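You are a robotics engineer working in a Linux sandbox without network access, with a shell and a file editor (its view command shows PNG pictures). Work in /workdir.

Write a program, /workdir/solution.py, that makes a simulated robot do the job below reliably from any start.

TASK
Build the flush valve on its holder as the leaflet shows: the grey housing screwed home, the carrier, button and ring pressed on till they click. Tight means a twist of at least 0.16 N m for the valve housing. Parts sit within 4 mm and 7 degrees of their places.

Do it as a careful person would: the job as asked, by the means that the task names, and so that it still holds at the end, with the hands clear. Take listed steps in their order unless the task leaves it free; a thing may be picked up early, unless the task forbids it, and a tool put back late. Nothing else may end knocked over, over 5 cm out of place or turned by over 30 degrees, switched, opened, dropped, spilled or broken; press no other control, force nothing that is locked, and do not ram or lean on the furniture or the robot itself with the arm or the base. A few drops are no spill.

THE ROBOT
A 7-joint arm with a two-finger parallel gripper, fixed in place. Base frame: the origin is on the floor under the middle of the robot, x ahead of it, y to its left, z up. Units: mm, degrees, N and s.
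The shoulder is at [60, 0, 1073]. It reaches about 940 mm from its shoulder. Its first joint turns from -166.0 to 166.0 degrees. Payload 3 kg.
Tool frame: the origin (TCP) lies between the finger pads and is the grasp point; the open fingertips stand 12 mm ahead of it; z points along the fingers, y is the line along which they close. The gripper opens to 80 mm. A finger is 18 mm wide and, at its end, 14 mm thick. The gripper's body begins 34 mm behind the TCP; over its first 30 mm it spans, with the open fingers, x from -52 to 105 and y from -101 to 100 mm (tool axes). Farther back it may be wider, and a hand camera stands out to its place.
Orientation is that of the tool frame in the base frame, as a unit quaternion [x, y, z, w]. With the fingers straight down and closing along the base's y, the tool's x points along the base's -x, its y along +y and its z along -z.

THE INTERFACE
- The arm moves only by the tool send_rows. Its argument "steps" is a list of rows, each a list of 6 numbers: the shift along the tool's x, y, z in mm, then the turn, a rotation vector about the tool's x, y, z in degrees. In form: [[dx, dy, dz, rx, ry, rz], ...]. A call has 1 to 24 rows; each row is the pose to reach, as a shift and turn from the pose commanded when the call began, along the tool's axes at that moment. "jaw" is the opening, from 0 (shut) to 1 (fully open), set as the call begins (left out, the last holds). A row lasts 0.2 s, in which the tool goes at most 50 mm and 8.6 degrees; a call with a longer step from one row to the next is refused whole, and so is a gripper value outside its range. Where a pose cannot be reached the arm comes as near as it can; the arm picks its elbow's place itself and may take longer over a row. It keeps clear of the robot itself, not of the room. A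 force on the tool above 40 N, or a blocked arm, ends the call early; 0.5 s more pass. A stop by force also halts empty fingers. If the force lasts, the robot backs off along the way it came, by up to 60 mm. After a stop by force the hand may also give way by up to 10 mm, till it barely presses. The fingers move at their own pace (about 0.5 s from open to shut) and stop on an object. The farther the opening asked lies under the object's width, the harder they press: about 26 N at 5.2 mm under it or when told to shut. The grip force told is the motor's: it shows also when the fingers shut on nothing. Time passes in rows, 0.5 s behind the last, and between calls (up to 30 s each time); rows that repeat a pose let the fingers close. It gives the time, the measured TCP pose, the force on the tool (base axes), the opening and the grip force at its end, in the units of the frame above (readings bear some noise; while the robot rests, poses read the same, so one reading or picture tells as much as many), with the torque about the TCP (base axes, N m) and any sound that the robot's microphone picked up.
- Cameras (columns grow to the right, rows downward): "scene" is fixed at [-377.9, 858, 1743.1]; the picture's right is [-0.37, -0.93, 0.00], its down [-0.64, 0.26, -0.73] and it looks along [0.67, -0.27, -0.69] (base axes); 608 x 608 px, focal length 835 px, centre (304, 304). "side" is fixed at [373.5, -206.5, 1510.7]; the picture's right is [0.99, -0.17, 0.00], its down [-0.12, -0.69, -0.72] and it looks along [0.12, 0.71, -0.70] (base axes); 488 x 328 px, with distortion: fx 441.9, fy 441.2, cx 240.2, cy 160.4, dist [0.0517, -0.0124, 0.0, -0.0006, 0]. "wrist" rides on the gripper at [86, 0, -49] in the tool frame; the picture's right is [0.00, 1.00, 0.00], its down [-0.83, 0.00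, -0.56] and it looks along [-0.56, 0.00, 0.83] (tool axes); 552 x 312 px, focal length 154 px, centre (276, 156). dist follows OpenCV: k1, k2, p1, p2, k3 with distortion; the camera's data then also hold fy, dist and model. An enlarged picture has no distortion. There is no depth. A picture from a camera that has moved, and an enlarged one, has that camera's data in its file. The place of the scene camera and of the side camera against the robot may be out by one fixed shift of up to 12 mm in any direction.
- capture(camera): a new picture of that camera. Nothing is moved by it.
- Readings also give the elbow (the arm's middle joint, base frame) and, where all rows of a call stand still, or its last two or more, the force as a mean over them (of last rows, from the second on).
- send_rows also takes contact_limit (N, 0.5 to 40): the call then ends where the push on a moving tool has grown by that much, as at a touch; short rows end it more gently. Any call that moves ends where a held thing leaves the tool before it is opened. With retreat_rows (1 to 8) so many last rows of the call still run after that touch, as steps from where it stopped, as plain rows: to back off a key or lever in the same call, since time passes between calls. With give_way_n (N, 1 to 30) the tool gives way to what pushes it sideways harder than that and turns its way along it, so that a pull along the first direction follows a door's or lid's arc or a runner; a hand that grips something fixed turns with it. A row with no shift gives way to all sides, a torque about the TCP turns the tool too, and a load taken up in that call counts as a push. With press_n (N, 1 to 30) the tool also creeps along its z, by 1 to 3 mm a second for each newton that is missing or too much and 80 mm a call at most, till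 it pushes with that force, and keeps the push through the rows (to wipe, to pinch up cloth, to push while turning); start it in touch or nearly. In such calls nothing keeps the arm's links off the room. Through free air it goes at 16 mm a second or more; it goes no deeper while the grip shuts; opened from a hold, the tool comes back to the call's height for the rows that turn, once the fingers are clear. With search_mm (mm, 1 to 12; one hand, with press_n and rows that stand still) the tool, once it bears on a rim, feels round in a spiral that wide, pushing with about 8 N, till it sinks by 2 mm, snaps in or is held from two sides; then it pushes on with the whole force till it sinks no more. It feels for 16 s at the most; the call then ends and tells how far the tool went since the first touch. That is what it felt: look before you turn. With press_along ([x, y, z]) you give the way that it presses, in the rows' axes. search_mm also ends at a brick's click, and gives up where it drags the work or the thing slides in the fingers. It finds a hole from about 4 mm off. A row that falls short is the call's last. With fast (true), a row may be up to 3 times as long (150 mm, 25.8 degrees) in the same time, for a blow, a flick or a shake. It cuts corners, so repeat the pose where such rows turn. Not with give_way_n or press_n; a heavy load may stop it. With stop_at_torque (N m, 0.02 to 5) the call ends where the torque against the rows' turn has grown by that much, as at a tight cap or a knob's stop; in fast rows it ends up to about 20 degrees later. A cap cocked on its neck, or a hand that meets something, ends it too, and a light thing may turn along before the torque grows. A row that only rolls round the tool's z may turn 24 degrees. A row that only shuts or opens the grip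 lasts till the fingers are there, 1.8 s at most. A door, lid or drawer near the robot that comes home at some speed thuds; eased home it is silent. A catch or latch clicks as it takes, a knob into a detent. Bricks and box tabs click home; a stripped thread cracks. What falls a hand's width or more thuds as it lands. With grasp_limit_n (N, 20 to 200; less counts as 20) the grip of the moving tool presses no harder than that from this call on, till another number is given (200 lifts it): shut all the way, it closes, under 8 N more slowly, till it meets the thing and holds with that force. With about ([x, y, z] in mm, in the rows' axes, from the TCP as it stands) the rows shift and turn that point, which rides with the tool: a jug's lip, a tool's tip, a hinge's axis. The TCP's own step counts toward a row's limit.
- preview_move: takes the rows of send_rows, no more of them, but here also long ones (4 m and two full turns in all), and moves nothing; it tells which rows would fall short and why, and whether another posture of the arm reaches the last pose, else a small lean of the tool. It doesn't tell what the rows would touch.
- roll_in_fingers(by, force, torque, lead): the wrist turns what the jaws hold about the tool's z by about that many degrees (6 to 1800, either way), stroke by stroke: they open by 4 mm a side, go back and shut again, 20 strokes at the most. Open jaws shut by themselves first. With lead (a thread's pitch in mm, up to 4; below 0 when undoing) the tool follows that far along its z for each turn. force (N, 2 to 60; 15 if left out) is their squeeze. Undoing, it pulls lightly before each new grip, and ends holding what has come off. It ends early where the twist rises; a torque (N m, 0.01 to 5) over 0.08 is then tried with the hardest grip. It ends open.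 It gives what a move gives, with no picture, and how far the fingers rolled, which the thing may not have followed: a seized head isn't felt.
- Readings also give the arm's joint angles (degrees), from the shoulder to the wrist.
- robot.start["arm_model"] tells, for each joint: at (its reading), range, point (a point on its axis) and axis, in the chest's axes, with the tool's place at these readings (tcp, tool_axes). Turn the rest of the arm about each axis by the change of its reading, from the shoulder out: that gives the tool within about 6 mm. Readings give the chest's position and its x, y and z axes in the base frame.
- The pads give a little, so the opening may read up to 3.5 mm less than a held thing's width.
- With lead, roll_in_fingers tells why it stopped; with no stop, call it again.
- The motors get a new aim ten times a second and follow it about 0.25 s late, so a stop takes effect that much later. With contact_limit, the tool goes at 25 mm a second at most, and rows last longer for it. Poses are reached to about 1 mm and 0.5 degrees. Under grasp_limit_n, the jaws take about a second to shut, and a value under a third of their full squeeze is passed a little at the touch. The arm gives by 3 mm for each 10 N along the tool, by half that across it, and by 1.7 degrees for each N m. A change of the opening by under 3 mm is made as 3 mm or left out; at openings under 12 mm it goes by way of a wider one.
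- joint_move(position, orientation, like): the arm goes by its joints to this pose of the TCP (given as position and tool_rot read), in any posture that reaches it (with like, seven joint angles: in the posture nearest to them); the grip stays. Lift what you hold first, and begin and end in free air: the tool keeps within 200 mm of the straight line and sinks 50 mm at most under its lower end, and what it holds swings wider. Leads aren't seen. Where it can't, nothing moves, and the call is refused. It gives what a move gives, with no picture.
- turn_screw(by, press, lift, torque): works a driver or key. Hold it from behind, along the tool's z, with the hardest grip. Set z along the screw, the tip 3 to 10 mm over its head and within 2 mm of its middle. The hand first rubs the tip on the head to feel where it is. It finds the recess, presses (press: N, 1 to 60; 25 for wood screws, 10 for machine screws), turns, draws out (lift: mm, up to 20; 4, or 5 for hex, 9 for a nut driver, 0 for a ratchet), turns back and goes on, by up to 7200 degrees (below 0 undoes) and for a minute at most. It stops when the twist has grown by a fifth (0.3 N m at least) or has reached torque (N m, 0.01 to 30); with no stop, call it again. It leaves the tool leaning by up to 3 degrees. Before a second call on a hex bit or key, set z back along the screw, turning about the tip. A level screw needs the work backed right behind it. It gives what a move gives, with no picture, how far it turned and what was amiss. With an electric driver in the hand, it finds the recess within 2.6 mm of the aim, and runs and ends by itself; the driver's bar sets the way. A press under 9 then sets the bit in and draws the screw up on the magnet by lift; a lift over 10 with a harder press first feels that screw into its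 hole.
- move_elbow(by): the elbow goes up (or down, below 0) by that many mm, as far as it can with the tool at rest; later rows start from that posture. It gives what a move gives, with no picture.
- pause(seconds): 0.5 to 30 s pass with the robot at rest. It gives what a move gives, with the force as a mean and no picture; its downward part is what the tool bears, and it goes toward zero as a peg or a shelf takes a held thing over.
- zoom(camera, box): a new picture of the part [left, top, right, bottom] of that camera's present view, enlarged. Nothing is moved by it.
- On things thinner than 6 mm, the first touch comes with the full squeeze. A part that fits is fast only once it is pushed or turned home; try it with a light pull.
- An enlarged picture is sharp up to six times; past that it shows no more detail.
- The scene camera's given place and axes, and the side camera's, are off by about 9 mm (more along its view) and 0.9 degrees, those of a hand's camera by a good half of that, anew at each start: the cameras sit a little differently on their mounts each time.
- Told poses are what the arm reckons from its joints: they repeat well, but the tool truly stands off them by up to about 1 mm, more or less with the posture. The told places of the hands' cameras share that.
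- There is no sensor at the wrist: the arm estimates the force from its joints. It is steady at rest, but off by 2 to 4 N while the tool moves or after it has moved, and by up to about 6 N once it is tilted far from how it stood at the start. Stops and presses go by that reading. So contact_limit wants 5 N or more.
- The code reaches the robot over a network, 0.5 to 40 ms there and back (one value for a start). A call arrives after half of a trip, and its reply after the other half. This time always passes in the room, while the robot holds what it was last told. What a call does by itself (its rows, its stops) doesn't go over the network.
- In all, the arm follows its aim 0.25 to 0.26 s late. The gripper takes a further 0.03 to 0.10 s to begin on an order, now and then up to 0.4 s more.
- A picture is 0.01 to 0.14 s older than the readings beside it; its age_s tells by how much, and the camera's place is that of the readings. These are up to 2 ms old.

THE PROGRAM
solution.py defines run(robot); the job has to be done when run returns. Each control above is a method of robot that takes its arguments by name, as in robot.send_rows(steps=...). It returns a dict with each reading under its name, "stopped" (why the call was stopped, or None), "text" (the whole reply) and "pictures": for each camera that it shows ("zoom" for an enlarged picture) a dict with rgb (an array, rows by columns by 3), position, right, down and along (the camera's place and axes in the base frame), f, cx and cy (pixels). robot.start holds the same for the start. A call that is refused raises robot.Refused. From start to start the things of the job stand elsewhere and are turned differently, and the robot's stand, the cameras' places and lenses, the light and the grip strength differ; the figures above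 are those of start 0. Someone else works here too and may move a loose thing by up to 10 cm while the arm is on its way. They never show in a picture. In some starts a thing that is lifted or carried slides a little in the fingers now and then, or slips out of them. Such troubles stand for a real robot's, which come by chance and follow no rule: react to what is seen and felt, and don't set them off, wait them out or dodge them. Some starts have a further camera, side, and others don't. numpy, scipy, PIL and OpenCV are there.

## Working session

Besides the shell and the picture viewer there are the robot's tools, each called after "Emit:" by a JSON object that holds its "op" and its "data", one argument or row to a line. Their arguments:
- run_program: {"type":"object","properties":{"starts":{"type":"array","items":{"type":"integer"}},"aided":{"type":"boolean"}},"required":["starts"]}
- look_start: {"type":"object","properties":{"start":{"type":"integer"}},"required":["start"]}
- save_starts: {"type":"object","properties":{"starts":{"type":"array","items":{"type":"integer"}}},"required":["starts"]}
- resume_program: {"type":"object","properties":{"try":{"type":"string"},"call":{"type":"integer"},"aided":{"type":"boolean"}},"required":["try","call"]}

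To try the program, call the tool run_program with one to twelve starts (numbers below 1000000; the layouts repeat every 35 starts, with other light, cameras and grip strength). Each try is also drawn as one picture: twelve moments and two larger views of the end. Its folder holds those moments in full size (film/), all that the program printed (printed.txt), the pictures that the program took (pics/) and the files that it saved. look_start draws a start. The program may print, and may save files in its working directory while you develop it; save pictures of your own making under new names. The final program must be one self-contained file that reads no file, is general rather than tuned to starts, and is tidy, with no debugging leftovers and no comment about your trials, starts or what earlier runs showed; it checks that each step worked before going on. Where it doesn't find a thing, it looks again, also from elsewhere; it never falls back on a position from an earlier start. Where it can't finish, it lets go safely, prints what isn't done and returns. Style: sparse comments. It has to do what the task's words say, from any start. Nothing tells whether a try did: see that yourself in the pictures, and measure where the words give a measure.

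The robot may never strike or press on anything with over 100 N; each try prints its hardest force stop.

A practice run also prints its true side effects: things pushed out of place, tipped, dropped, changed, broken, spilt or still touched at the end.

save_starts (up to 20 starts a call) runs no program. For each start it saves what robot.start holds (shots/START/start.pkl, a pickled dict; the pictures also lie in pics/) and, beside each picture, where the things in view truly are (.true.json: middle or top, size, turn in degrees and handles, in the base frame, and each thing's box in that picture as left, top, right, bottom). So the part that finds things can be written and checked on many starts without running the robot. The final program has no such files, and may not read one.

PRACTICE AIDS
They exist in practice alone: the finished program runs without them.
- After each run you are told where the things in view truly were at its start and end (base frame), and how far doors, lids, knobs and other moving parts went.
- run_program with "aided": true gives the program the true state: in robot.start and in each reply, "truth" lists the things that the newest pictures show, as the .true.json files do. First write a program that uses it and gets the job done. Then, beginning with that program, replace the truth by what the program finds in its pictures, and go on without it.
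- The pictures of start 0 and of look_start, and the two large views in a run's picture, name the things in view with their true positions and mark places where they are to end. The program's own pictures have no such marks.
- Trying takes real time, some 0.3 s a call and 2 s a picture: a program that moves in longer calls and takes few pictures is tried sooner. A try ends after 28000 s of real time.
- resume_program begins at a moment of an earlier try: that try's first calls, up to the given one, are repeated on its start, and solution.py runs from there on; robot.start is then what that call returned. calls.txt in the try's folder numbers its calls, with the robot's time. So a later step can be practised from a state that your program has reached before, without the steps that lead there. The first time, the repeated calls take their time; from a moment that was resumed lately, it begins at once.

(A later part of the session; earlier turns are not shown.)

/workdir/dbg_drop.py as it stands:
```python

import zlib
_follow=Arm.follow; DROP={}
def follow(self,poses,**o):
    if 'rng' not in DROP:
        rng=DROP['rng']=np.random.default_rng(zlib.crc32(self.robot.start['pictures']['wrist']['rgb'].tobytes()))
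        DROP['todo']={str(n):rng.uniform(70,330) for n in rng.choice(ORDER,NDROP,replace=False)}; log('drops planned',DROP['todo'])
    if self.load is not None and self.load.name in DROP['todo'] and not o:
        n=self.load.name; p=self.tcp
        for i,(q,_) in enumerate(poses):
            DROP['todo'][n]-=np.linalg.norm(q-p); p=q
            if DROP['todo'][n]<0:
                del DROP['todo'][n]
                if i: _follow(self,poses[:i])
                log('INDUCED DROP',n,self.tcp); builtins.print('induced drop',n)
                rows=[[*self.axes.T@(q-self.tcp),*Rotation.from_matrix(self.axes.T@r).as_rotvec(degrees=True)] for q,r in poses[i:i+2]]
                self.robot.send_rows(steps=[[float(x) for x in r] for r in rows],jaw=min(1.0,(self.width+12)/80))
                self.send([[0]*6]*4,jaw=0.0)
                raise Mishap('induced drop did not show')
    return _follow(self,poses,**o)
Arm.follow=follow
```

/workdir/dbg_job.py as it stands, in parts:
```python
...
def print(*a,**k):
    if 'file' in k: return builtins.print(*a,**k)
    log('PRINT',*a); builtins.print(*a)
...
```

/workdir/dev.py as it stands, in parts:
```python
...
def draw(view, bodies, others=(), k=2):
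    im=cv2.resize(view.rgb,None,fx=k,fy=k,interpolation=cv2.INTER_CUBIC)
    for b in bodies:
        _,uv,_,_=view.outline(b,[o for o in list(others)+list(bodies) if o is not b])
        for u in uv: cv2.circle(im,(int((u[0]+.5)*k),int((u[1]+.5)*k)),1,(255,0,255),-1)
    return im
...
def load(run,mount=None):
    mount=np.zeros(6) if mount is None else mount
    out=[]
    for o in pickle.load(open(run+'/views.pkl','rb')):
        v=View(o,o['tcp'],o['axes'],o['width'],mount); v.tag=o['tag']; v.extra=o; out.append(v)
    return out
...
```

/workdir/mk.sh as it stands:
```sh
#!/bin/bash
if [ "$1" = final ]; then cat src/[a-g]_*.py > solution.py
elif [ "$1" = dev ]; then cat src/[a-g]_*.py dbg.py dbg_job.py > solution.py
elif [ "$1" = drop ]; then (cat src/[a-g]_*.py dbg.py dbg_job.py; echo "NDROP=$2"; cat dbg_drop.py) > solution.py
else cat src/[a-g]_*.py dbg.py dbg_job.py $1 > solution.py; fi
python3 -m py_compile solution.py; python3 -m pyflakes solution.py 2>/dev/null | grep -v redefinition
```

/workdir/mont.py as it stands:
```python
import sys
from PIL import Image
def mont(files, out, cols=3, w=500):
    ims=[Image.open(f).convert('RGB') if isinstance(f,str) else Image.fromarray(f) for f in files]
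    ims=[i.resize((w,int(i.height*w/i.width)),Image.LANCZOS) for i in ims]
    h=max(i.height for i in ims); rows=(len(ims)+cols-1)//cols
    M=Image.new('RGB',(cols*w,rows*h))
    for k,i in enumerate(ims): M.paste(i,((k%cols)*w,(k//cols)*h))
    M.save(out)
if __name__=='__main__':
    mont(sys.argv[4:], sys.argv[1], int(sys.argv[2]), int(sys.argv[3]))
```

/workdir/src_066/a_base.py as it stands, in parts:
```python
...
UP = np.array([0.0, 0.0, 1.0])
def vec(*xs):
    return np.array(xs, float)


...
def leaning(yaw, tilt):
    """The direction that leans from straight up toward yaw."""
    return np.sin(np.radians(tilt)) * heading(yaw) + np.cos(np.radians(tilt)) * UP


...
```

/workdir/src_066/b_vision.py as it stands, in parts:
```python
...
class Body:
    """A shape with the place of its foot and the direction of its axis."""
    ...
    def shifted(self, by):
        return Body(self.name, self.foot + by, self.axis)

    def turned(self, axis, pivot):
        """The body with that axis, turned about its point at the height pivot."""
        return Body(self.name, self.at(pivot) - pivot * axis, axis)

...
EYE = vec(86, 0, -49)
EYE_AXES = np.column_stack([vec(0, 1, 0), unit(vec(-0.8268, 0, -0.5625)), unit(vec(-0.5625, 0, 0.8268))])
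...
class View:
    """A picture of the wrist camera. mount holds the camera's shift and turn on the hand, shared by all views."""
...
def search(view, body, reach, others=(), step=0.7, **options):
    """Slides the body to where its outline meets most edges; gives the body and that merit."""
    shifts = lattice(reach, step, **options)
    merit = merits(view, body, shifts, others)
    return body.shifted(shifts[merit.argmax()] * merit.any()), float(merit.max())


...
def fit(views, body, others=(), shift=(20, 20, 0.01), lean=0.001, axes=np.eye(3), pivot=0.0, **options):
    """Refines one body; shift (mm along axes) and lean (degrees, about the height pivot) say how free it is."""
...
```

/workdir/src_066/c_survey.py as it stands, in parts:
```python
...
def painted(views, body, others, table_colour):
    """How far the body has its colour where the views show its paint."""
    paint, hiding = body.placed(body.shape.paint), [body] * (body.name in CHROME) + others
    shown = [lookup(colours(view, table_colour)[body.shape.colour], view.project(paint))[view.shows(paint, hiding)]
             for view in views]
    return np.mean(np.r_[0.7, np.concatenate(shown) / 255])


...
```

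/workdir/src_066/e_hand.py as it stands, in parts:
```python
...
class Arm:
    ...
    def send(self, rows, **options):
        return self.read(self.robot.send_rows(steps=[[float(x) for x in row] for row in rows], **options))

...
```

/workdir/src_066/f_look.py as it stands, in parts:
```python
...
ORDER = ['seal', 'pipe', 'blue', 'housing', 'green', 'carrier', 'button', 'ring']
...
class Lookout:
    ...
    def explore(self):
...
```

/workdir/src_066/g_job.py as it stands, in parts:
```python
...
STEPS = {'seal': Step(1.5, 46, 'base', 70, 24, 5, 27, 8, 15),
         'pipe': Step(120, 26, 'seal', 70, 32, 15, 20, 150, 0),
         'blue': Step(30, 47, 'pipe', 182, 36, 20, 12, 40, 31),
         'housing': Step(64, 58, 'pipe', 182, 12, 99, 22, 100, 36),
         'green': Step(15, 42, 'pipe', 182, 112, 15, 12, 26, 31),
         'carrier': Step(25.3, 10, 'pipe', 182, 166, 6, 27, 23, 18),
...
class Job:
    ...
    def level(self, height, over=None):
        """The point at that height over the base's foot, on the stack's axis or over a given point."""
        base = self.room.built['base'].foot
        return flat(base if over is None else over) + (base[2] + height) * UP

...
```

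View /workdir/runs/067_start413/film.png

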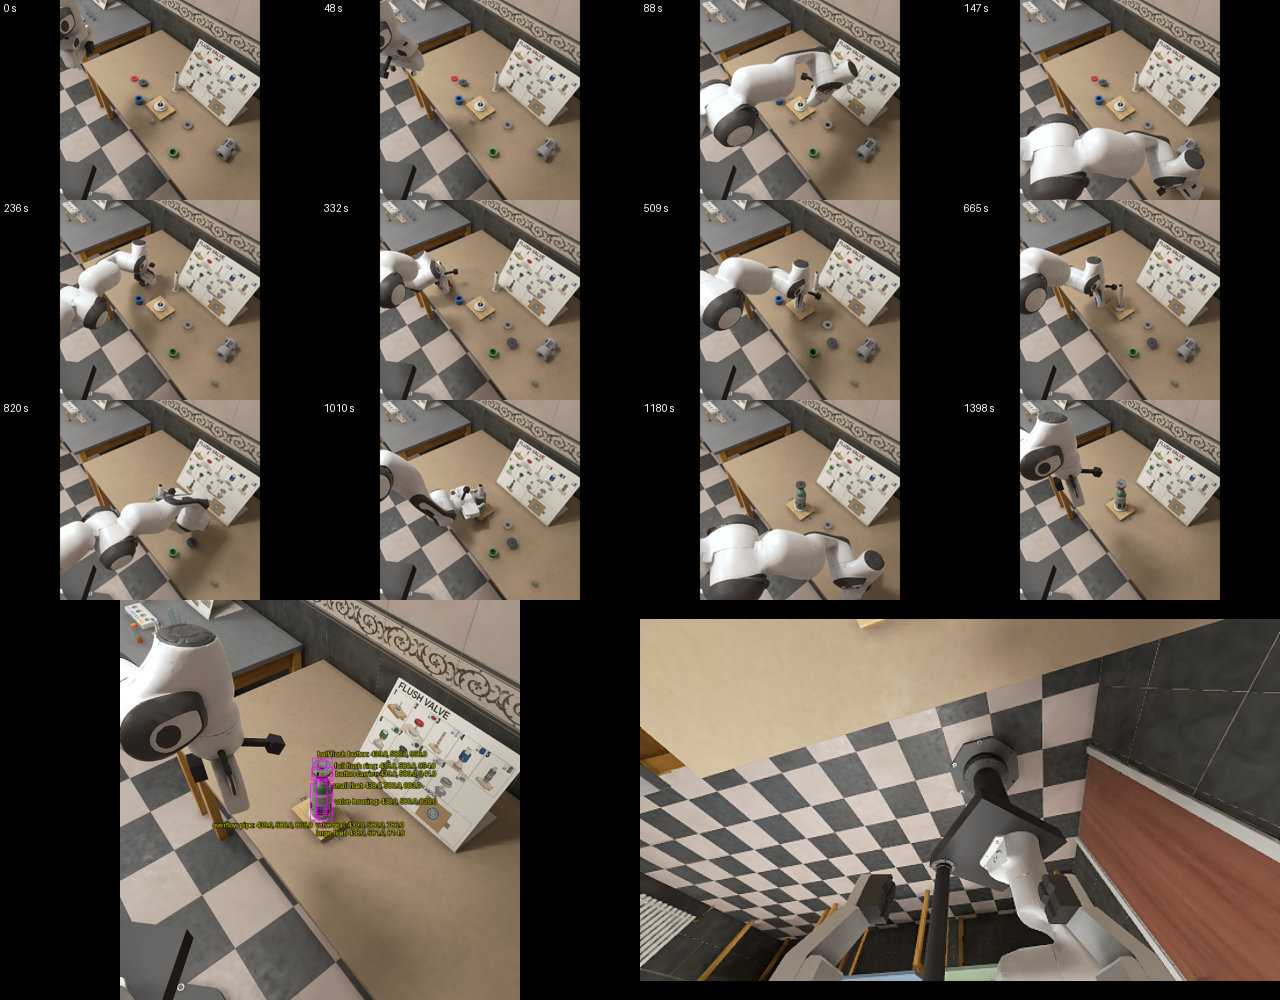

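Emit:
{"op": "run_program", "data": {
  "starts": [420,423,426,429,432,434],
  "aided": false
}}

```text
start 420: the program ran to its end; ended at 1138 s after 957 calls; force stops 0; side effects: none; picture: runs/068_start420/film.png
truly, at the start (base frame, mm): valve seal middle [462.0, 628.0, 744.0], turned 140.0 degrees; overflow pipe middle [202.0, 628.0, 815.0], turned 20.0 degrees; large float middle [241.0, 707.0, 760.0], turned -53.0 degrees; small float middle [589.0, 532.0, 753.0], turned 47.0 degrees; valve housing middle [729.0, 275.0, 769.0], turned 79.0 degrees; button carrier middle [386.0, 673.0, 757.0], turned -96.0 degrees; half flush button middle [402.0, 366.0, 749.0], turned -144.0 degrees; full flush ring middle [657.0, 205.0, 746.0], turned 154.0 degrees
truly, at the end (base frame, mm): valve seal middle [439.0, 510.0, 786.0], turned 119.0 degrees; overflow pipe middle [439.0, 509.0, 865.0], turned 4.0 degrees; large float middle [438.0, 509.0, 814.0], turned -94.0 degrees; small float middle [438.0, 510.0, 883.0], turned 47.0 degrees; valve housing middle [438.0, 509.0, 820.0], turned 76.0 degrees; button carrier middle [439.0, 509.0, 941.0], turned 30.0 degrees; half flush button middle [439.0, 509.0, 956.0], turned -130.0 degrees; full flush ring middle [439.0, 509.0, 954.0], turned -150.0 degrees
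carrier: the carrier slipped out of the fingers
The flush valve is built.

start 423: the program ran to its end; ended at 1289 s after 1082 calls; force stops 0; side effects: none; picture: runs/068_start423/film.png
truly, at the start (base frame, mm): valve seal middle [684.0, 438.0, 744.0], turned -110.0 degrees; overflow pipe middle [479.0, 593.0, 815.0], turned -39.0 degrees; large float middle [419.0, 662.0, 760.0], turned -134.0 degrees; small float middle [607.0, 275.0, 753.0], turned -88.0 degrees; valve housing middle [444.0, 476.0, 769.0], turned -179.0 degrees; button carrier middle [491.0, 699.0, 757.0], turned -48.0 degrees; half flush button middle [667.0, 584.0, 749.0], turned -150.0 degrees; full flush ring middle [706.0, 336.0, 746.0], turned -155.0 degrees
truly, at the end (base frame, mm): valve seal middle [580.0, 510.0, 786.0], turned -87.0 degrees; overflow pipe middle [580.0, 509.0, 865.0], turned 46.0 degrees; large float middle [579.0, 509.0, 814.0], turned -66.0 degrees; small float middle [579.0, 509.0, 883.0], turned -70.0 degrees; valve housing middle [580.0, 509.0, 820.0], turned 75.0 degrees; button carrier middle [580.0, 509.0, 941.0], turned -80.0 degrees; half flush button middle [580.0, 509.0, 956.0], turned 67.0 degrees; full flush ring middle [580.0, 509.0, 954.0], turned -138.0 degrees
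button: it is not where it was
The flush valve is built.

start 426: the program ran to its end; ended at 1264 s after 1011 calls; force stops 0; side effects: fv half is still touched; picture: runs/068_start426/film.png
truly, at the start (base frame, mm): valve seal middle [280.0, 683.0, 744.0], turned 110.0 degrees; overflow pipe middle [334.0, 791.0, 815.0], turned -18.0 degrees; large float middle [244.0, 441.0, 760.0], turned 113.0 degrees; small float middle [635.0, 419.0, 753.0], turned -42.0 degrees; valve housing middle [511.0, 401.0, 769.0], turned 35.0 degrees; button carrier middle [201.0, 784.0, 757.0], turned -109.0 degrees; half flush button middle [539.0, 517.0, 749.0], turned 10.0 degrees; full flush ring middle [471.0, 308.0, 746.0], turned 166.0 degrees
truly, at the end (base frame, mm): valve seal middle [403.0, 474.0, 786.0], turned 118.0 degrees; overflow pipe middle [403.0, 474.0, 865.0], turned -56.0 degrees; large float middle [403.0, 473.0, 814.0], turned 106.0 degrees; small float middle [403.0, 473.0, 883.0], turned 29.0 degrees; valve housing middle [403.0, 474.0, 820.0], turned 91.0 degrees; button carrier middle [710.0, 35.0, 757.0], turned 96.0 degrees; half flush button middle [710.0, 35.0, 773.0], turned -62.0 degrees; full flush ring middle [471.0, 308.0, 746.0], turned 166.0 degrees
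carrier: the carrier slipped out of the fingers
button: it is not on the holder
button: the carrier cannot be made out on the holder
button: something is in the way on the table
button: the carrier cannot be made out on the holder
button: something is in the way on the table
button: the carrier cannot be made out on the holder
button: something is in the way on the table
button: the carrier cannot be made out on the holder
button: something is in the way on the table
the button could not be fitted. Not done: button, ring
while leaving: something is in the way on the table
while leaving: something is in the way on the table
while leaving: something is in the way on the table

start 429: the program ran to its end; ended at 1731 s after 1337 calls; force stops 1, the hardest at 40 N; side effects: none; picture: runs/068_start429/film.png
truly, at the start (base frame, mm): valve seal middle [114.0, 672.0, 744.0], turned -178.0 degrees; overflow pipe middle [252.0, 431.0, 815.0], turned 94.0 degrees; large float middle [335.0, 623.0, 760.0], turned -135.0 degrees; small float middle [126.0, 497.0, 753.0], turned 76.0 degrees; valve housing middle [366.0, 336.0, 769.0], turned -124.0 degrees; button carrier middle [129.0, 792.0, 757.0], turned -164.0 degrees; half flush button middle [435.0, 536.0, 749.0], turned 5.0 degrees; full flush ring middle [443.0, 155.0, 746.0], turned 61.0 degrees
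truly, at the end (base frame, mm): valve seal middle [333.0, 474.0, 786.0], turned 152.0 degrees; overflow pipe middle [332.0, 474.0, 865.0], turned 167.0 degrees; large float middle [331.0, 474.0, 814.0], turned -161.0 degrees; small float middle [332.0, 474.0, 883.0], turned 77.0 degrees; valve housing middle [332.0, 474.0, 820.0], turned -162.0 degrees; button carrier middle [332.0, 474.0, 941.0], turned 111.0 degrees; half flush button middle [332.0, 474.0, 956.0], turned 73.0 degrees; full flush ring middle [332.0, 474.0, 954.0], turned 83.0 degrees
button: the button slipped out of the fingers
button: the button slipped out of the fingers
button: it is not where it was
button: the button slipped out of the fingers
seal: the seal slipped out of the fingers
housing: the housing slipped out of the fingers
button: the button slipped out of the fingers
The flush valve is built.

start 432: the program ran to its end; ended at 1429 s after 1180 calls; force stops 0; side effects: none; picture: runs/068_start432/film.png
truly, at the start (base frame, mm): valve seal middle [421.0, 655.0, 744.0], turned 140.0 degrees; overflow pipe middle [544.0, 646.0, 815.0], turned -143.0 degrees; large float middle [447.0, 397.0, 760.0], turned -97.0 degrees; small float middle [620.0, 551.0, 753.0], turned -66.0 degrees; valve housing middle [766.0, 478.0, 769.0], turned 149.0 degrees; button carrier middle [326.0, 601.0, 757.0], turned -167.0 degrees; half flush button middle [511.0, 310.0, 749.0], turned -1.0 degrees; full flush ring middle [646.0, 289.0, 746.0], turned -59.0 degrees
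truly, at the end (base frame, mm): valve seal middle [545.0, 474.0, 786.0], turned 148.0 degrees; overflow pipe middle [544.0, 474.0, 865.0], turned -134.0 degrees; large float middle [545.0, 474.0, 814.0], turned -102.0 degrees; small float middle [544.0, 473.0, 883.0], turned -38.0 degrees; valve housing middle [544.0, 474.0, 820.0], turned -23.0 degrees; button carrier middle [544.0, 474.0, 941.0], turned -173.0 degrees; half flush button middle [544.0, 474.0, 956.0], turned 24.0 degrees; full flush ring middle [544.0, 474.0, 954.0], turned -11.0 degrees
housing: the housing is not where it was
overflow pipe: the overflow pipe slipped out of the fingers
overflow pipe: the overflow pipe slipped out of the fingers
small float: the small float slipped out of the fingers
small float: the small float slipped out of the fingers
The flush valve is built.

start 434: the program ran to its end; ended at 911 s after 773 calls; force stops 0; side effects: none; picture: runs/068_start434/film.png
truly, at the start (base frame, mm): valve seal middle [232.0, 558.0, 744.0], turned -19.0 degrees; overflow pipe middle [473.0, 343.0, 815.0], turned 46.0 degrees; large float middle [273.0, 474.0, 760.0], turned 145.0 degrees; small float middle [546.0, 130.0, 753.0], turned -17.0 degrees; valve housing middle [709.0, 368.0, 769.0], turned 114.0 degrees; button carrier middle [373.0, 633.0, 757.0], turned 52.0 degrees; half flush button middle [573.0, 297.0, 749.0], turned 71.0 degrees; full flush ring middle [450.0, 251.0, 746.0], turned 61.0 degrees
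truly, at the end (base frame, mm): valve seal middle [403.0, 474.0, 786.0], turned -46.0 degrees; overflow pipe middle [403.0, 474.0, 865.0], turned 50.0 degrees; large float middle [404.0, 474.0, 814.0], turned 108.0 degrees; small float middle [403.0, 474.0, 883.0], turned 87.0 degrees; valve housing middle [403.0, 474.0, 820.0], turned 92.0 degrees; button carrier middle [403.0, 474.0, 941.0], turned 64.0 degrees; half flush button middle [403.0, 474.0, 956.0], turned 117.0 degrees; full flush ring middle [403.0, 474.0, 954.0], turned 74.0 degrees
The flush valve is built.
```

View /workdir/runs/068_start426/film.png

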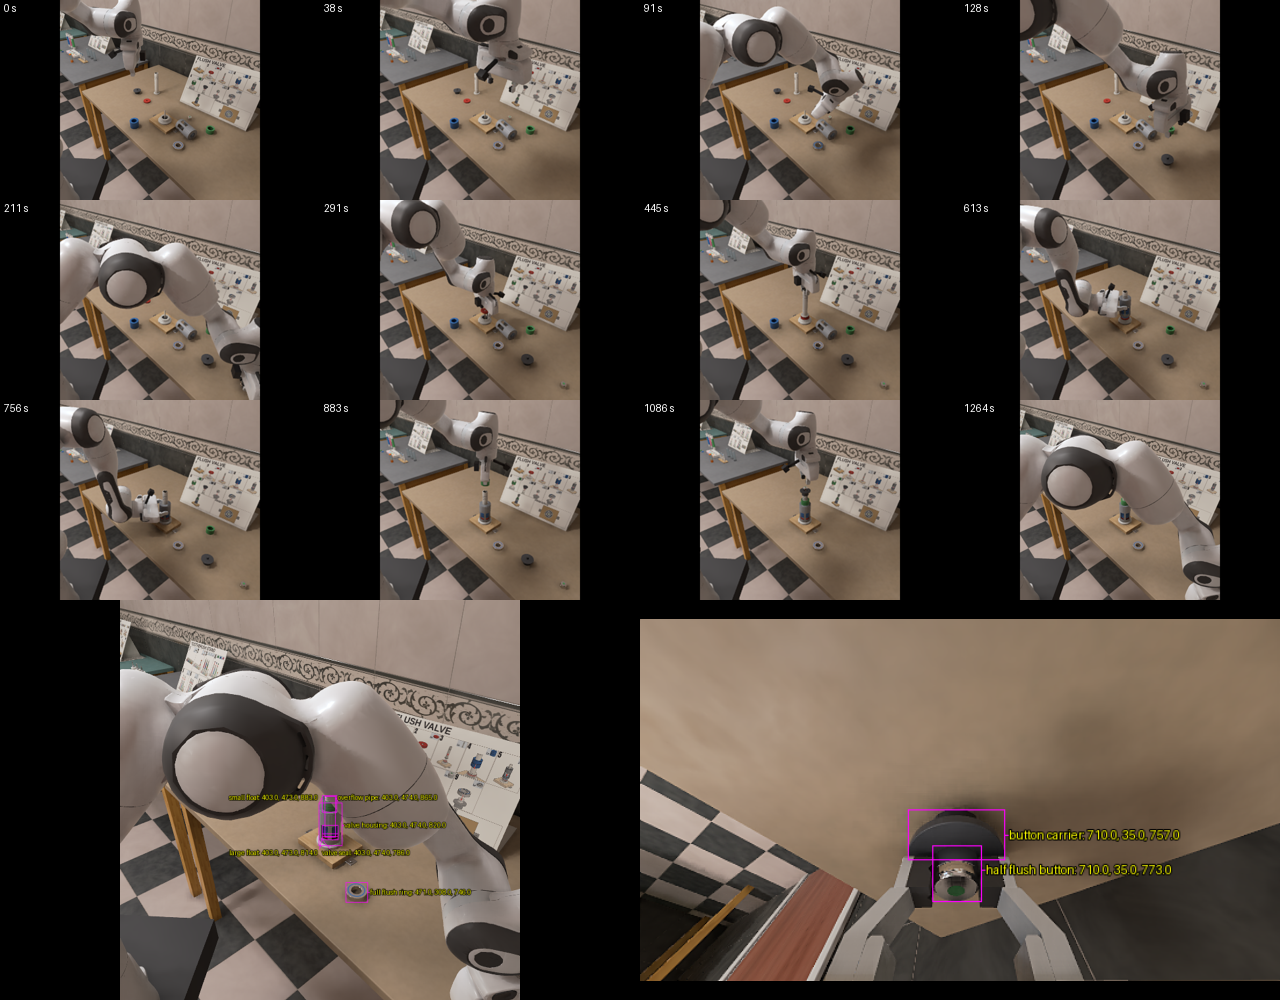

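```bash
cd /workdir; ls runs/068_start426 runs/068_start426/film; ls runs/068_start426/pics | tail -120 | grep png | tr '\n' ' '; grep -n -E "zoom|capture" runs/068_start426/calls.txt | tail -75 | cut -d: -f2 | tr '\n' ';'
```

```text
runs/068_start426:
calls.txt
film
film.png
pics
printed.txt
solution.py

runs/068_start426/film:
00_0s.png
01_38s.png
02_91s.png
03_128s.png
04_211s.png
05_291s.png
06_445s.png
07_613s.png
08_756s.png
09_883s.png
10_1086s.png
11_1264s.png
457_wrist.png 459_zoom.png 463_zoom.png 469_zoom.png 474_zoom.png 479_zoom.png 497_zoom.png 505_wrist.png 507_zoom.png 511_zoom.png 517_zoom.png 524_zoom.png 604_zoom.png 616_zoom.png 627_zoom.png 637_zoom.png 650_zoom.png 662_zoom.png 674_zoom.png 687_zoom.png 697_zoom.png 710_zoom.png 722_zoom.png 731_zoom.png 744_zoom.png 752_zoom.png 756_zoom.png 765_zoom.png 769_zoom.png 775_zoom.png 791_zoom.png 797_zoom.png 801_zoom.png 807_zoom.png 814_zoom.png 819_zoom.png 852_zoom.png 861_zoom.png 865_zoom.png 874_zoom.png 880_zoom.png 884_zoom.png 914_zoom.png 915_zoom.png 916_zoom.png 920_zoom.png 921_zoom.png 922_zoom.png 926_zoom.png 931_zoom.png 936_zoom.png 941_zoom.png 945_zoom.png 954_zoom.png 958_zoom.png 963_zoom.png 971_zoom.png 979_zoom.png 984_zoom.png 992_zoom.png 357 416.6 s zoom;361 421.3 s zoom;370 429.2 s zoom;375 435.4 s zoom;377 436.5 s zoom;408 472.9 s zoom;414 480.2 s capture;416 481.3 s zoom;420 486.0 s zoom;426 492.2 s zoom;430 497.8 s zoom;435 501.0 s zoom;452 524.9 s zoom;460 535.1 s capture;462 536.2 s zoom;466 541.9 s zoom;472 547.9 s zoom;478 558.2 s zoom;555 653.0 s zoom;567 669.7 s zoom;577 685.5 s zoom;587 701.1 s zoom;599 718.4 s zoom;611 735.2 s zoom;623 753.3 s zoom;635 770.0 s zoom;645 785.6 s zoom;657 802.8 s zoom;669 819.9 s zoom;678 833.1 s zoom;690 845.9 s zoom;698 862.1 s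 zoom;702 867.6 s zoom;711 875.2 s zoom;715 881.2 s zoom;720 884.2 s zoom;736 905.3 s zoom;742 912.4 s zoom;746 917.1 s zoom;752 922.5 s zoom;758 930.8 s zoom;763 933.8 s zoom;796 969.5 s zoom;804 980.6 s zoom;808 985.3 s zoom;817 992.9 s zoom;823 1002.1 s zoom;827 1004.4 s zoom;856 1035.3 s zoom;857 1035.4 s zoom;858 1035.5 s zoom;862 1038.6 s zoom;863 1038.7 s zoom;864 1038.8 s zoom;868 1042.2 s zoom;873 1048.6 s zoom;878 1054.8 s zoom;882 1087.3 s zoom;886 1092.1 s zoom;895 1100.5 s zoom;899 1103.3 s zoom;904 1107.0 s zoom;912 1117.1 s zoom;920 1130.5 s zoom;925 1133.7 s zoom;933 1143.2 s zoom;940 1155.0 s zoom;945 1158.0 s zoom;954 1168.4 s zoom;962 1181.4 s zoom;967 1184.3 s zoom;975 1194.6 s zoom;987 1217.8 s zoom;998 1237.9 s zoom;1010 1260.2 s zoom;
```

```bash
cd /workdir; python3 - <<'E'
import cv2,numpy as np
ids=[801,807,814,819,852,861,865,874,880,884,914,915,916,920,921,922,926,931,936,941,945,954,958,963]
ims=[]
for i in ids:
    im=cv2.resize(cv2.imread(f'runs/068_start426/pics/{i}_zoom.png'),(368,208)); cv2.putText(im,str(i),(4,18),0,.6,(0,255,255),2); ims.append(im)
cv2.imwrite('v/a.png',np.vstack([np.hstack(ims[k:k+4]) for k in range(0,24,4)]))
E
sed -n 760,900p runs/068_start426/calls.txt | tr '\n' ';' | sed 's/send_rows/r/g'
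```

```text
760 932.4 s r;761 933.1 s r;762 933.8 s r;763 933.8 s zoom;764 934.8 s r;765 935.5 s r;766 936.3 s r;767 937.0 s r;768 938.0 s pause;769 939.1 s r;770 940.3 s r;771 941.4 s r;772 942.5 s r;773 943.6 s r;774 944.8 s r;775 945.9 s r;776 947.0 s r;777 948.1 s r;778 949.3 s r;779 950.4 s r;780 951.7 s r;781 952.8 s r;782 954.0 s r;783 955.1 s r;784 956.2 s r;785 957.3 s r;786 958.5 s r;787 959.6 s r;788 960.7 s r;789 961.8 s r;790 963.0 s r;791 964.1 s r;792 965.6 s r;793 966.8 s r;794 968.5 s r;795 969.5 s pause;796 969.5 s zoom;797 971.2 s r;798 972.1 s r;799 975.0 s r;800 976.2 s joint_move;801 977.6 s r;802 979.5 s r;803 980.5 s pause;804 980.6 s zoom;805 981.3 s r;806 984.3 s r;807 985.3 s pause;808 985.3 s zoom;809 986.0 s r;810 986.8 s r;811 987.5 s r;812 988.2 s r;813 989.4 s r;814 990.4 s pause;815 991.9 s r;816 992.9 s pause;817 992.9 s zoom;818 996.1 s r;819 999.1 s r;820 1000.4 s joint_move;821 1001.1 s r;822 1002.1 s pause;823 1002.1 s zoom;824 1002.9 s r;825 1003.6 s r;826 1004.4 s r;827 1004.4 s zoom;828 1005.4 s r;829 1006.1 s r;830 1006.8 s r;831 1007.5 s r;832 1008.5 s pause;833 1009.7 s r;834 1010.8 s r;835 1011.9 s r;836 1013.0 s r;837 1014.2 s r;838 1015.3 s r;839 1016.4 s r;840 1017.5 s r;841 1018.7 s r;842 1019.8 s r;843 1020.9 s r;844 1022.0 s r;845 1023.2 s r;846 1024.3 s r;847 1025.4 s r;848 1026.5 s r;849 1027.7 s r;850 1028.8 s r;851 1029.9 s r;852 1031.5 s r;853 1032.6 s r;854 1034.3 s r;855 1035.3 s pause;856 1035.3 s zoom;857 1035.4 s zoom;858 1035.5 s zoom;859 1036.8 s pause;860 1037.5 s r;861 1038.6 s pause;862 1038.6 s zoom;863 1038.7 s zoom;864 1038.8 s zoom;865 1040.2 s r;866 1041.1 s r;867 1042.2 s pause;868 1042.2 s zoom;869 1043.5 s r;870 1046.4 s r;871 1047.6 s r;872 1048.6 s pause;873 1048.6 s zoom;874 1049.8 s r;875 1052.7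 s r;876 1053.8 s r;877 1054.8 s pause;878 1054.8 s zoom;879 1085.5 s r;880 1086.3 s r;881 1087.3 s pause;882 1087.3 s zoom;883 1088.1 s r;884 1091.0 s r;885 1092.1 s pause;886 1092.1 s zoom;887 1092.8 s r;888 1093.6 s r;889 1094.3 s r;890 1095.0 s r;891 1096.2 s r;892 1097.2 s pause;893 1099.5 s r;894 1100.5 s pause;895 1100.5 s zoom;896 1101.5 s r;897 1102.2 s r;898 1103.3 s pause;899 1103.3 s zoom;900 1104.8 s r;
```

View /workdir/v/a.png

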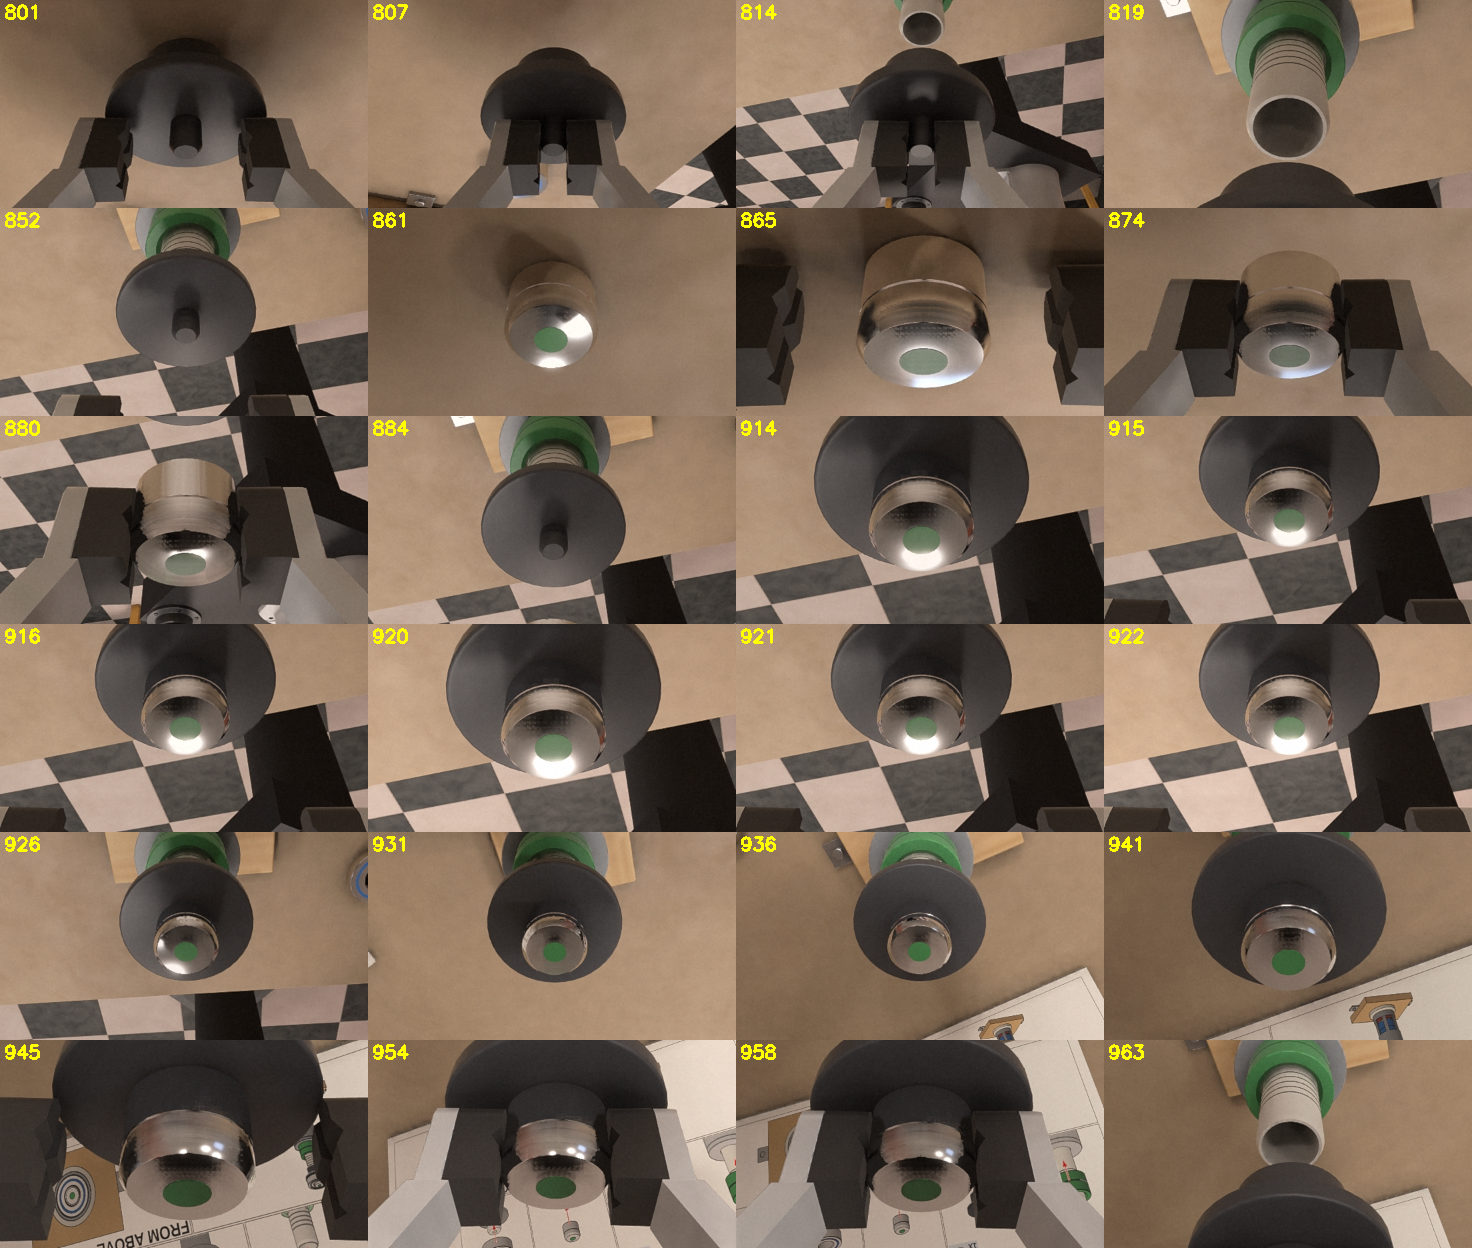

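```bash
cd /workdir; cat runs/068_start426/pics/914_zoom.json; cat > exp31.py <<'E'
def build(self):
    self.lookout.explore(); print(self.arm.mount.tolist(), self.level(0).tolist(), self.lookout.colour.tolist())
Job.build=build
E
./mk.sh exp31.py; grep -h "inspect button" runs/0[3-6]*/log.txt | awk '{print $7}' | sort -n | head -30 | tr '\n' ' '; grep -h "inspect ring" runs/0[3-6]*/log.txt | awk '{print $7}' | sort -n | head -20 | tr '\n' ' '
```

```text
{"position": [477.3, 516.2, 1055.3], "right": [0.5002, -0.8659, 0.0029], "down": [-0.7201, -0.4141, 0.5568], "along": [-0.4809, -0.2806, -0.8307], "f": 814.7, "cx": 291.9, "cy": 68.7, "age_s": 0.013}0.2 0.23 0.24 0.29 0.37 0.39 0.4 0.41 0.42 0.42 0.45 0.47 0.48 0.49 0.5 0.5 0.5 0.52 0.61 0.64 0.8 0.89 0.91 0.92 0.93 0.93 0.93 0.93 0.93 0.93 0.3 0.31 0.33 0.37 0.46 0.49 0.55 0.56 0.93 0.94 0.94 0.95 0.95 0.95 0.95 0.95 0.95 0.95 0.95 0.95 
```

Emit:
{"op": "run_program", "data": {
  "starts": [426],
  "aided": true
}}

```text
start 426: the program ran to its end; ended at 96 s after 88 calls; force stops 0; side effects: none; picture: runs/069_start426/film.png
truly, at the start (base frame, mm): valve seal middle [280.0, 683.0, 744.0], turned 110.0 degrees; overflow pipe middle [334.0, 791.0, 815.0], turned -18.0 degrees; large float middle [244.0, 441.0, 760.0], turned 113.0 degrees; small float middle [635.0, 419.0, 753.0], turned -42.0 degrees; valve housing middle [511.0, 401.0, 769.0], turned 35.0 degrees; button carrier middle [201.0, 784.0, 757.0], turned -109.0 degrees; half flush button middle [539.0, 517.0, 749.0], turned 10.0 degrees; full flush ring middle [471.0, 308.0, 746.0], turned 166.0 degrees
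truly, at the end (base frame, mm): valve seal middle [280.0, 683.0, 744.0], turned 110.0 degrees; overflow pipe middle [334.0, 791.0, 815.0], turned -18.0 degrees; large float middle [244.0, 441.0, 760.0], turned 113.0 degrees; small float middle [635.0, 419.0, 753.0], turned -42.0 degrees; valve housing middle [511.0, 401.0, 769.0], turned 35.0 degrees; button carrier middle [201.0, 784.0, 757.0], turned -109.0 degrees; half flush button middle [539.0, 517.0, 749.0], turned 10.0 degrees; full flush ring middle [471.0, 308.0, 746.0], turned 166.0 degrees
[-5.745539171035575, 0.6938061330248338, 2.7585610469765554, -0.11692679004222317, 0.6415604299288851, -0.32816415208470145] [403.7109470983673, 473.4628835643136, 758.0434777943144] [5.218437194824219, 5.03125, 4.82144832611084]
The flush valve is built.
```

```bash
cd /workdir; cat > t28.py <<'E'
from dev import *
mount=vec(-5.7455,0.6938,2.7586,-0.1169,0.6416,-0.3282); base=vec(403.71,473.46,758.04); colour=vec(5.2184,5.03125,4.8214)
def pic(i,width=47):
    p=json.load(open(f'runs/068_start426/pics/{i}_zoom.json')); p['rgb']=cv2.imread(f'runs/068_start426/pics/{i}_zoom.png')[...,::-1].copy()
    axes=Rotation.from_matrix(np.column_stack([p['right'],p['down'],p['along']])@EYE_AXES.T).as_matrix()
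    return View(p,vec(*p['position'])-axes@EYE,axes,width,mount)
built=[Body(n,base+STEPS[n].home*UP) for n in ORDER[:6]]+[Body('base',base)]
if __name__=='__main__':
  ims=[]
  step=STEPS['button']; home=Body('button',base+189*UP)
  for ids in ((914,915,916),(920,921,922)):
    for i,(rise,lean) in zip(ids,((0, 0), (step.entry - step.home, 0), (step.entry - step.home, 12))):
        view=pic(i); others=built
        guesses=[search(view, home.shifted(h * UP).turned(leaning(yaw, lean), 4), 2.5, others) for h in np.arange(0, rise + 1, 3) for yaw in range(0, 360, 45 if lean else 360)]
        seen,m=max(guesses,key=lambda p:p[1]); seen,share=fit([view],seen,others,shift=(1,1,3),lean=1+lean/2)
        p=painted([view],seen,others,colour); print(i,round(m,2),seen.foot-home.foot,round(share,2),round(p,2),round(share**2*p**.5,2))
        ims.append(draw(view,[seen],others,1))
  cv2.imwrite('v/a.png',np.vstack([np.hstack(ims[:3]),np.hstack(ims[3:])])[...,::-1])
E
python3 t28.py
```

```text
914 0.74 [-0.17 -0.26  0.27] 0.98 0.15 0.38
915 0.71 [-0.24 -0.33  0.15] 0.99 0.14 0.37
916 0.66 [-2.89 -1.88 -0.63] 0.94 0.16 0.35
920 0.74 [-0.23 -0.34  0.2 ] 0.98 0.15 0.38
921 0.72 [-0.27 -0.35  0.17] 0.98 0.14 0.36
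922 0.65 [-2.98 -2.1  -0.45] 0.88 0.17 0.32
```

View /workdir/v/a.png

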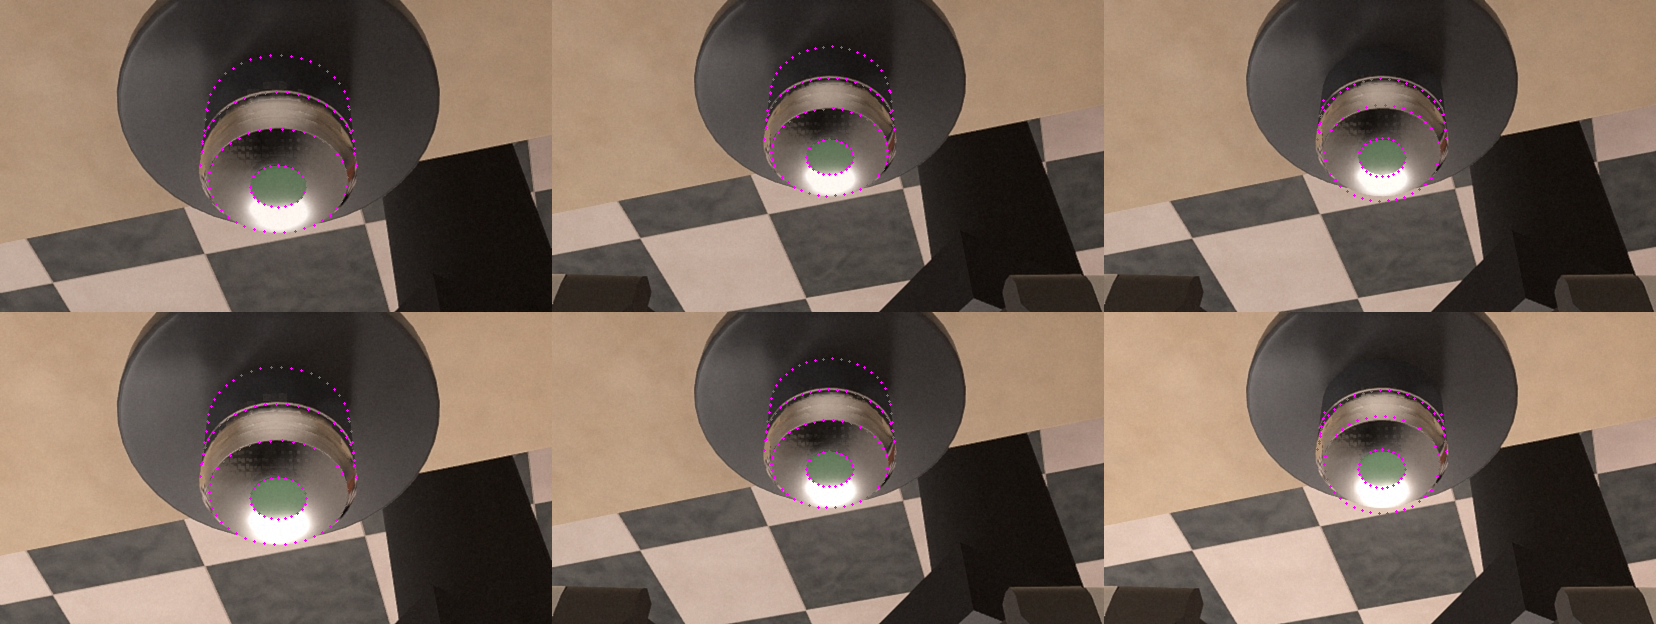

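```bash
cd /workdir; grep -l "inspect" t*.py; cat t22.py; echo ------; cat t23.py; ls v/*.pkl | head -40
```

```text
t22.py
from dev import *
old=SHAPES['button']
sec=[(5.2, 1.6), (6.8, 0), (11.5, 0), (11.5, 15), (10, 16.6), (4, 17.4), (0, 17.4), (0, 11), (5.2, 11)]
new=Shape(sec,[(4, 17.4), (10, 16.6),(11.4, 0.1),(11.5, 10)],[(11.5,1,14.5)],'green',[(1, 17.2), (2.5, 17.2)],[(6.8, 0), (5.2, 1.6)])
for run in sorted(glob.glob('runs/02[345]_start*'))[::2]:
    out=[]
    for v in load(run):
        if v.tag in('button:sight','button:check_load','button:inspect'):
            v.mount=v.extra['mount']; r=[]
            for sh in (old,new):
                SHAPES['button']=sh
                b=Body('button',v.extra['foot'],v.extra['axis'])
                oth=[Body('carrier',b.foot-23*UP)] if 'inspect' in v.tag else []
                b,m=search(v,b,4,oth)
                r.append((slide([v],b,oth) if 'sight' in v.tag else fit([v],b,oth,shift=(1,1,3),lean=2))+(m,))
            out.append(f"{v.tag[7:9]} {(r[1][0].foot-r[0][0].foot).round(1)} {r[0][1]:.2f}>{r[1][1]:.2f}")
    print(run[5:],' | '.join(out))
------
import resource, tracemalloc, time, sys
from dev import *
print('imports',rss())
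run=sys.argv[1] if len(sys.argv)>1 else 'runs/030_start71'
raw=[o for o in pickle.load(open(run+'/views.pkl','rb')) if o['tag']=='pano'][:3]
start=pickle.load(open('shots/1/start.pkl','rb'))
class R: start=dict(start,stopped=None); Refused=Exception
job=Job(R); lo=job.lookout; job.arm.mount[:]=raw[-1]['mount']
tracemalloc.start()
def mark(t,t0=[time.time()]):
    c,p=tracemalloc.get_traced_memory(); print(f'{t:14s} now {c/1e6:.0f} peak {p/1e6:.0f} rss {rss()} maxrss {resource.getrusage(0).ru_maxrss//1024} t {time.time()-t0[0]:.1f}'); tracemalloc.reset_peak(); t0[0]=time.time()
views=[View(o,o['tcp'],o['axes'],o['width'],job.arm.mount) for o in raw]; mark('views')
aim=lo.toward(views[0].tcp)
base=lo.find_holder(views[0],aim); mark('holder'); job.room.built['base']=base
s=Survey(views,job.room.table,lo.colour); mark('survey')
lo.map_furniture(s,aim); mark('furniture'); del s
lo.find_parts(views); mark('parts')
print({n:b.middle.round(1).tolist() for n,b in job.room.loose.items()})
for n in ('ring','housing'):
    del job.room.loose[n]
    s=lo.survey(views[:1]); print(np.round(s.clues(n,lo.free_places(n),lo.outline,base.foot)[:3]).tolist()); mark('clues '+n); del s
job.room.unexplored=0
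job.best_grasp('seal',job.room.cloud('seal')); mark('grasp')
v/room0.pkl
v/room1.pkl
v/room10.pkl
v/room11.pkl
v/room12.pkl
v/room13.pkl
v/room14.pkl
v/room15.pkl
v/room16.pkl
v/room17.pkl
v/room18.pkl
v/room19.pkl
v/room2.pkl
v/room3.pkl
v/room4.pkl
v/room5.pkl
v/room6.pkl
v/room7.pkl
v/room8.pkl
v/room9.pkl
```

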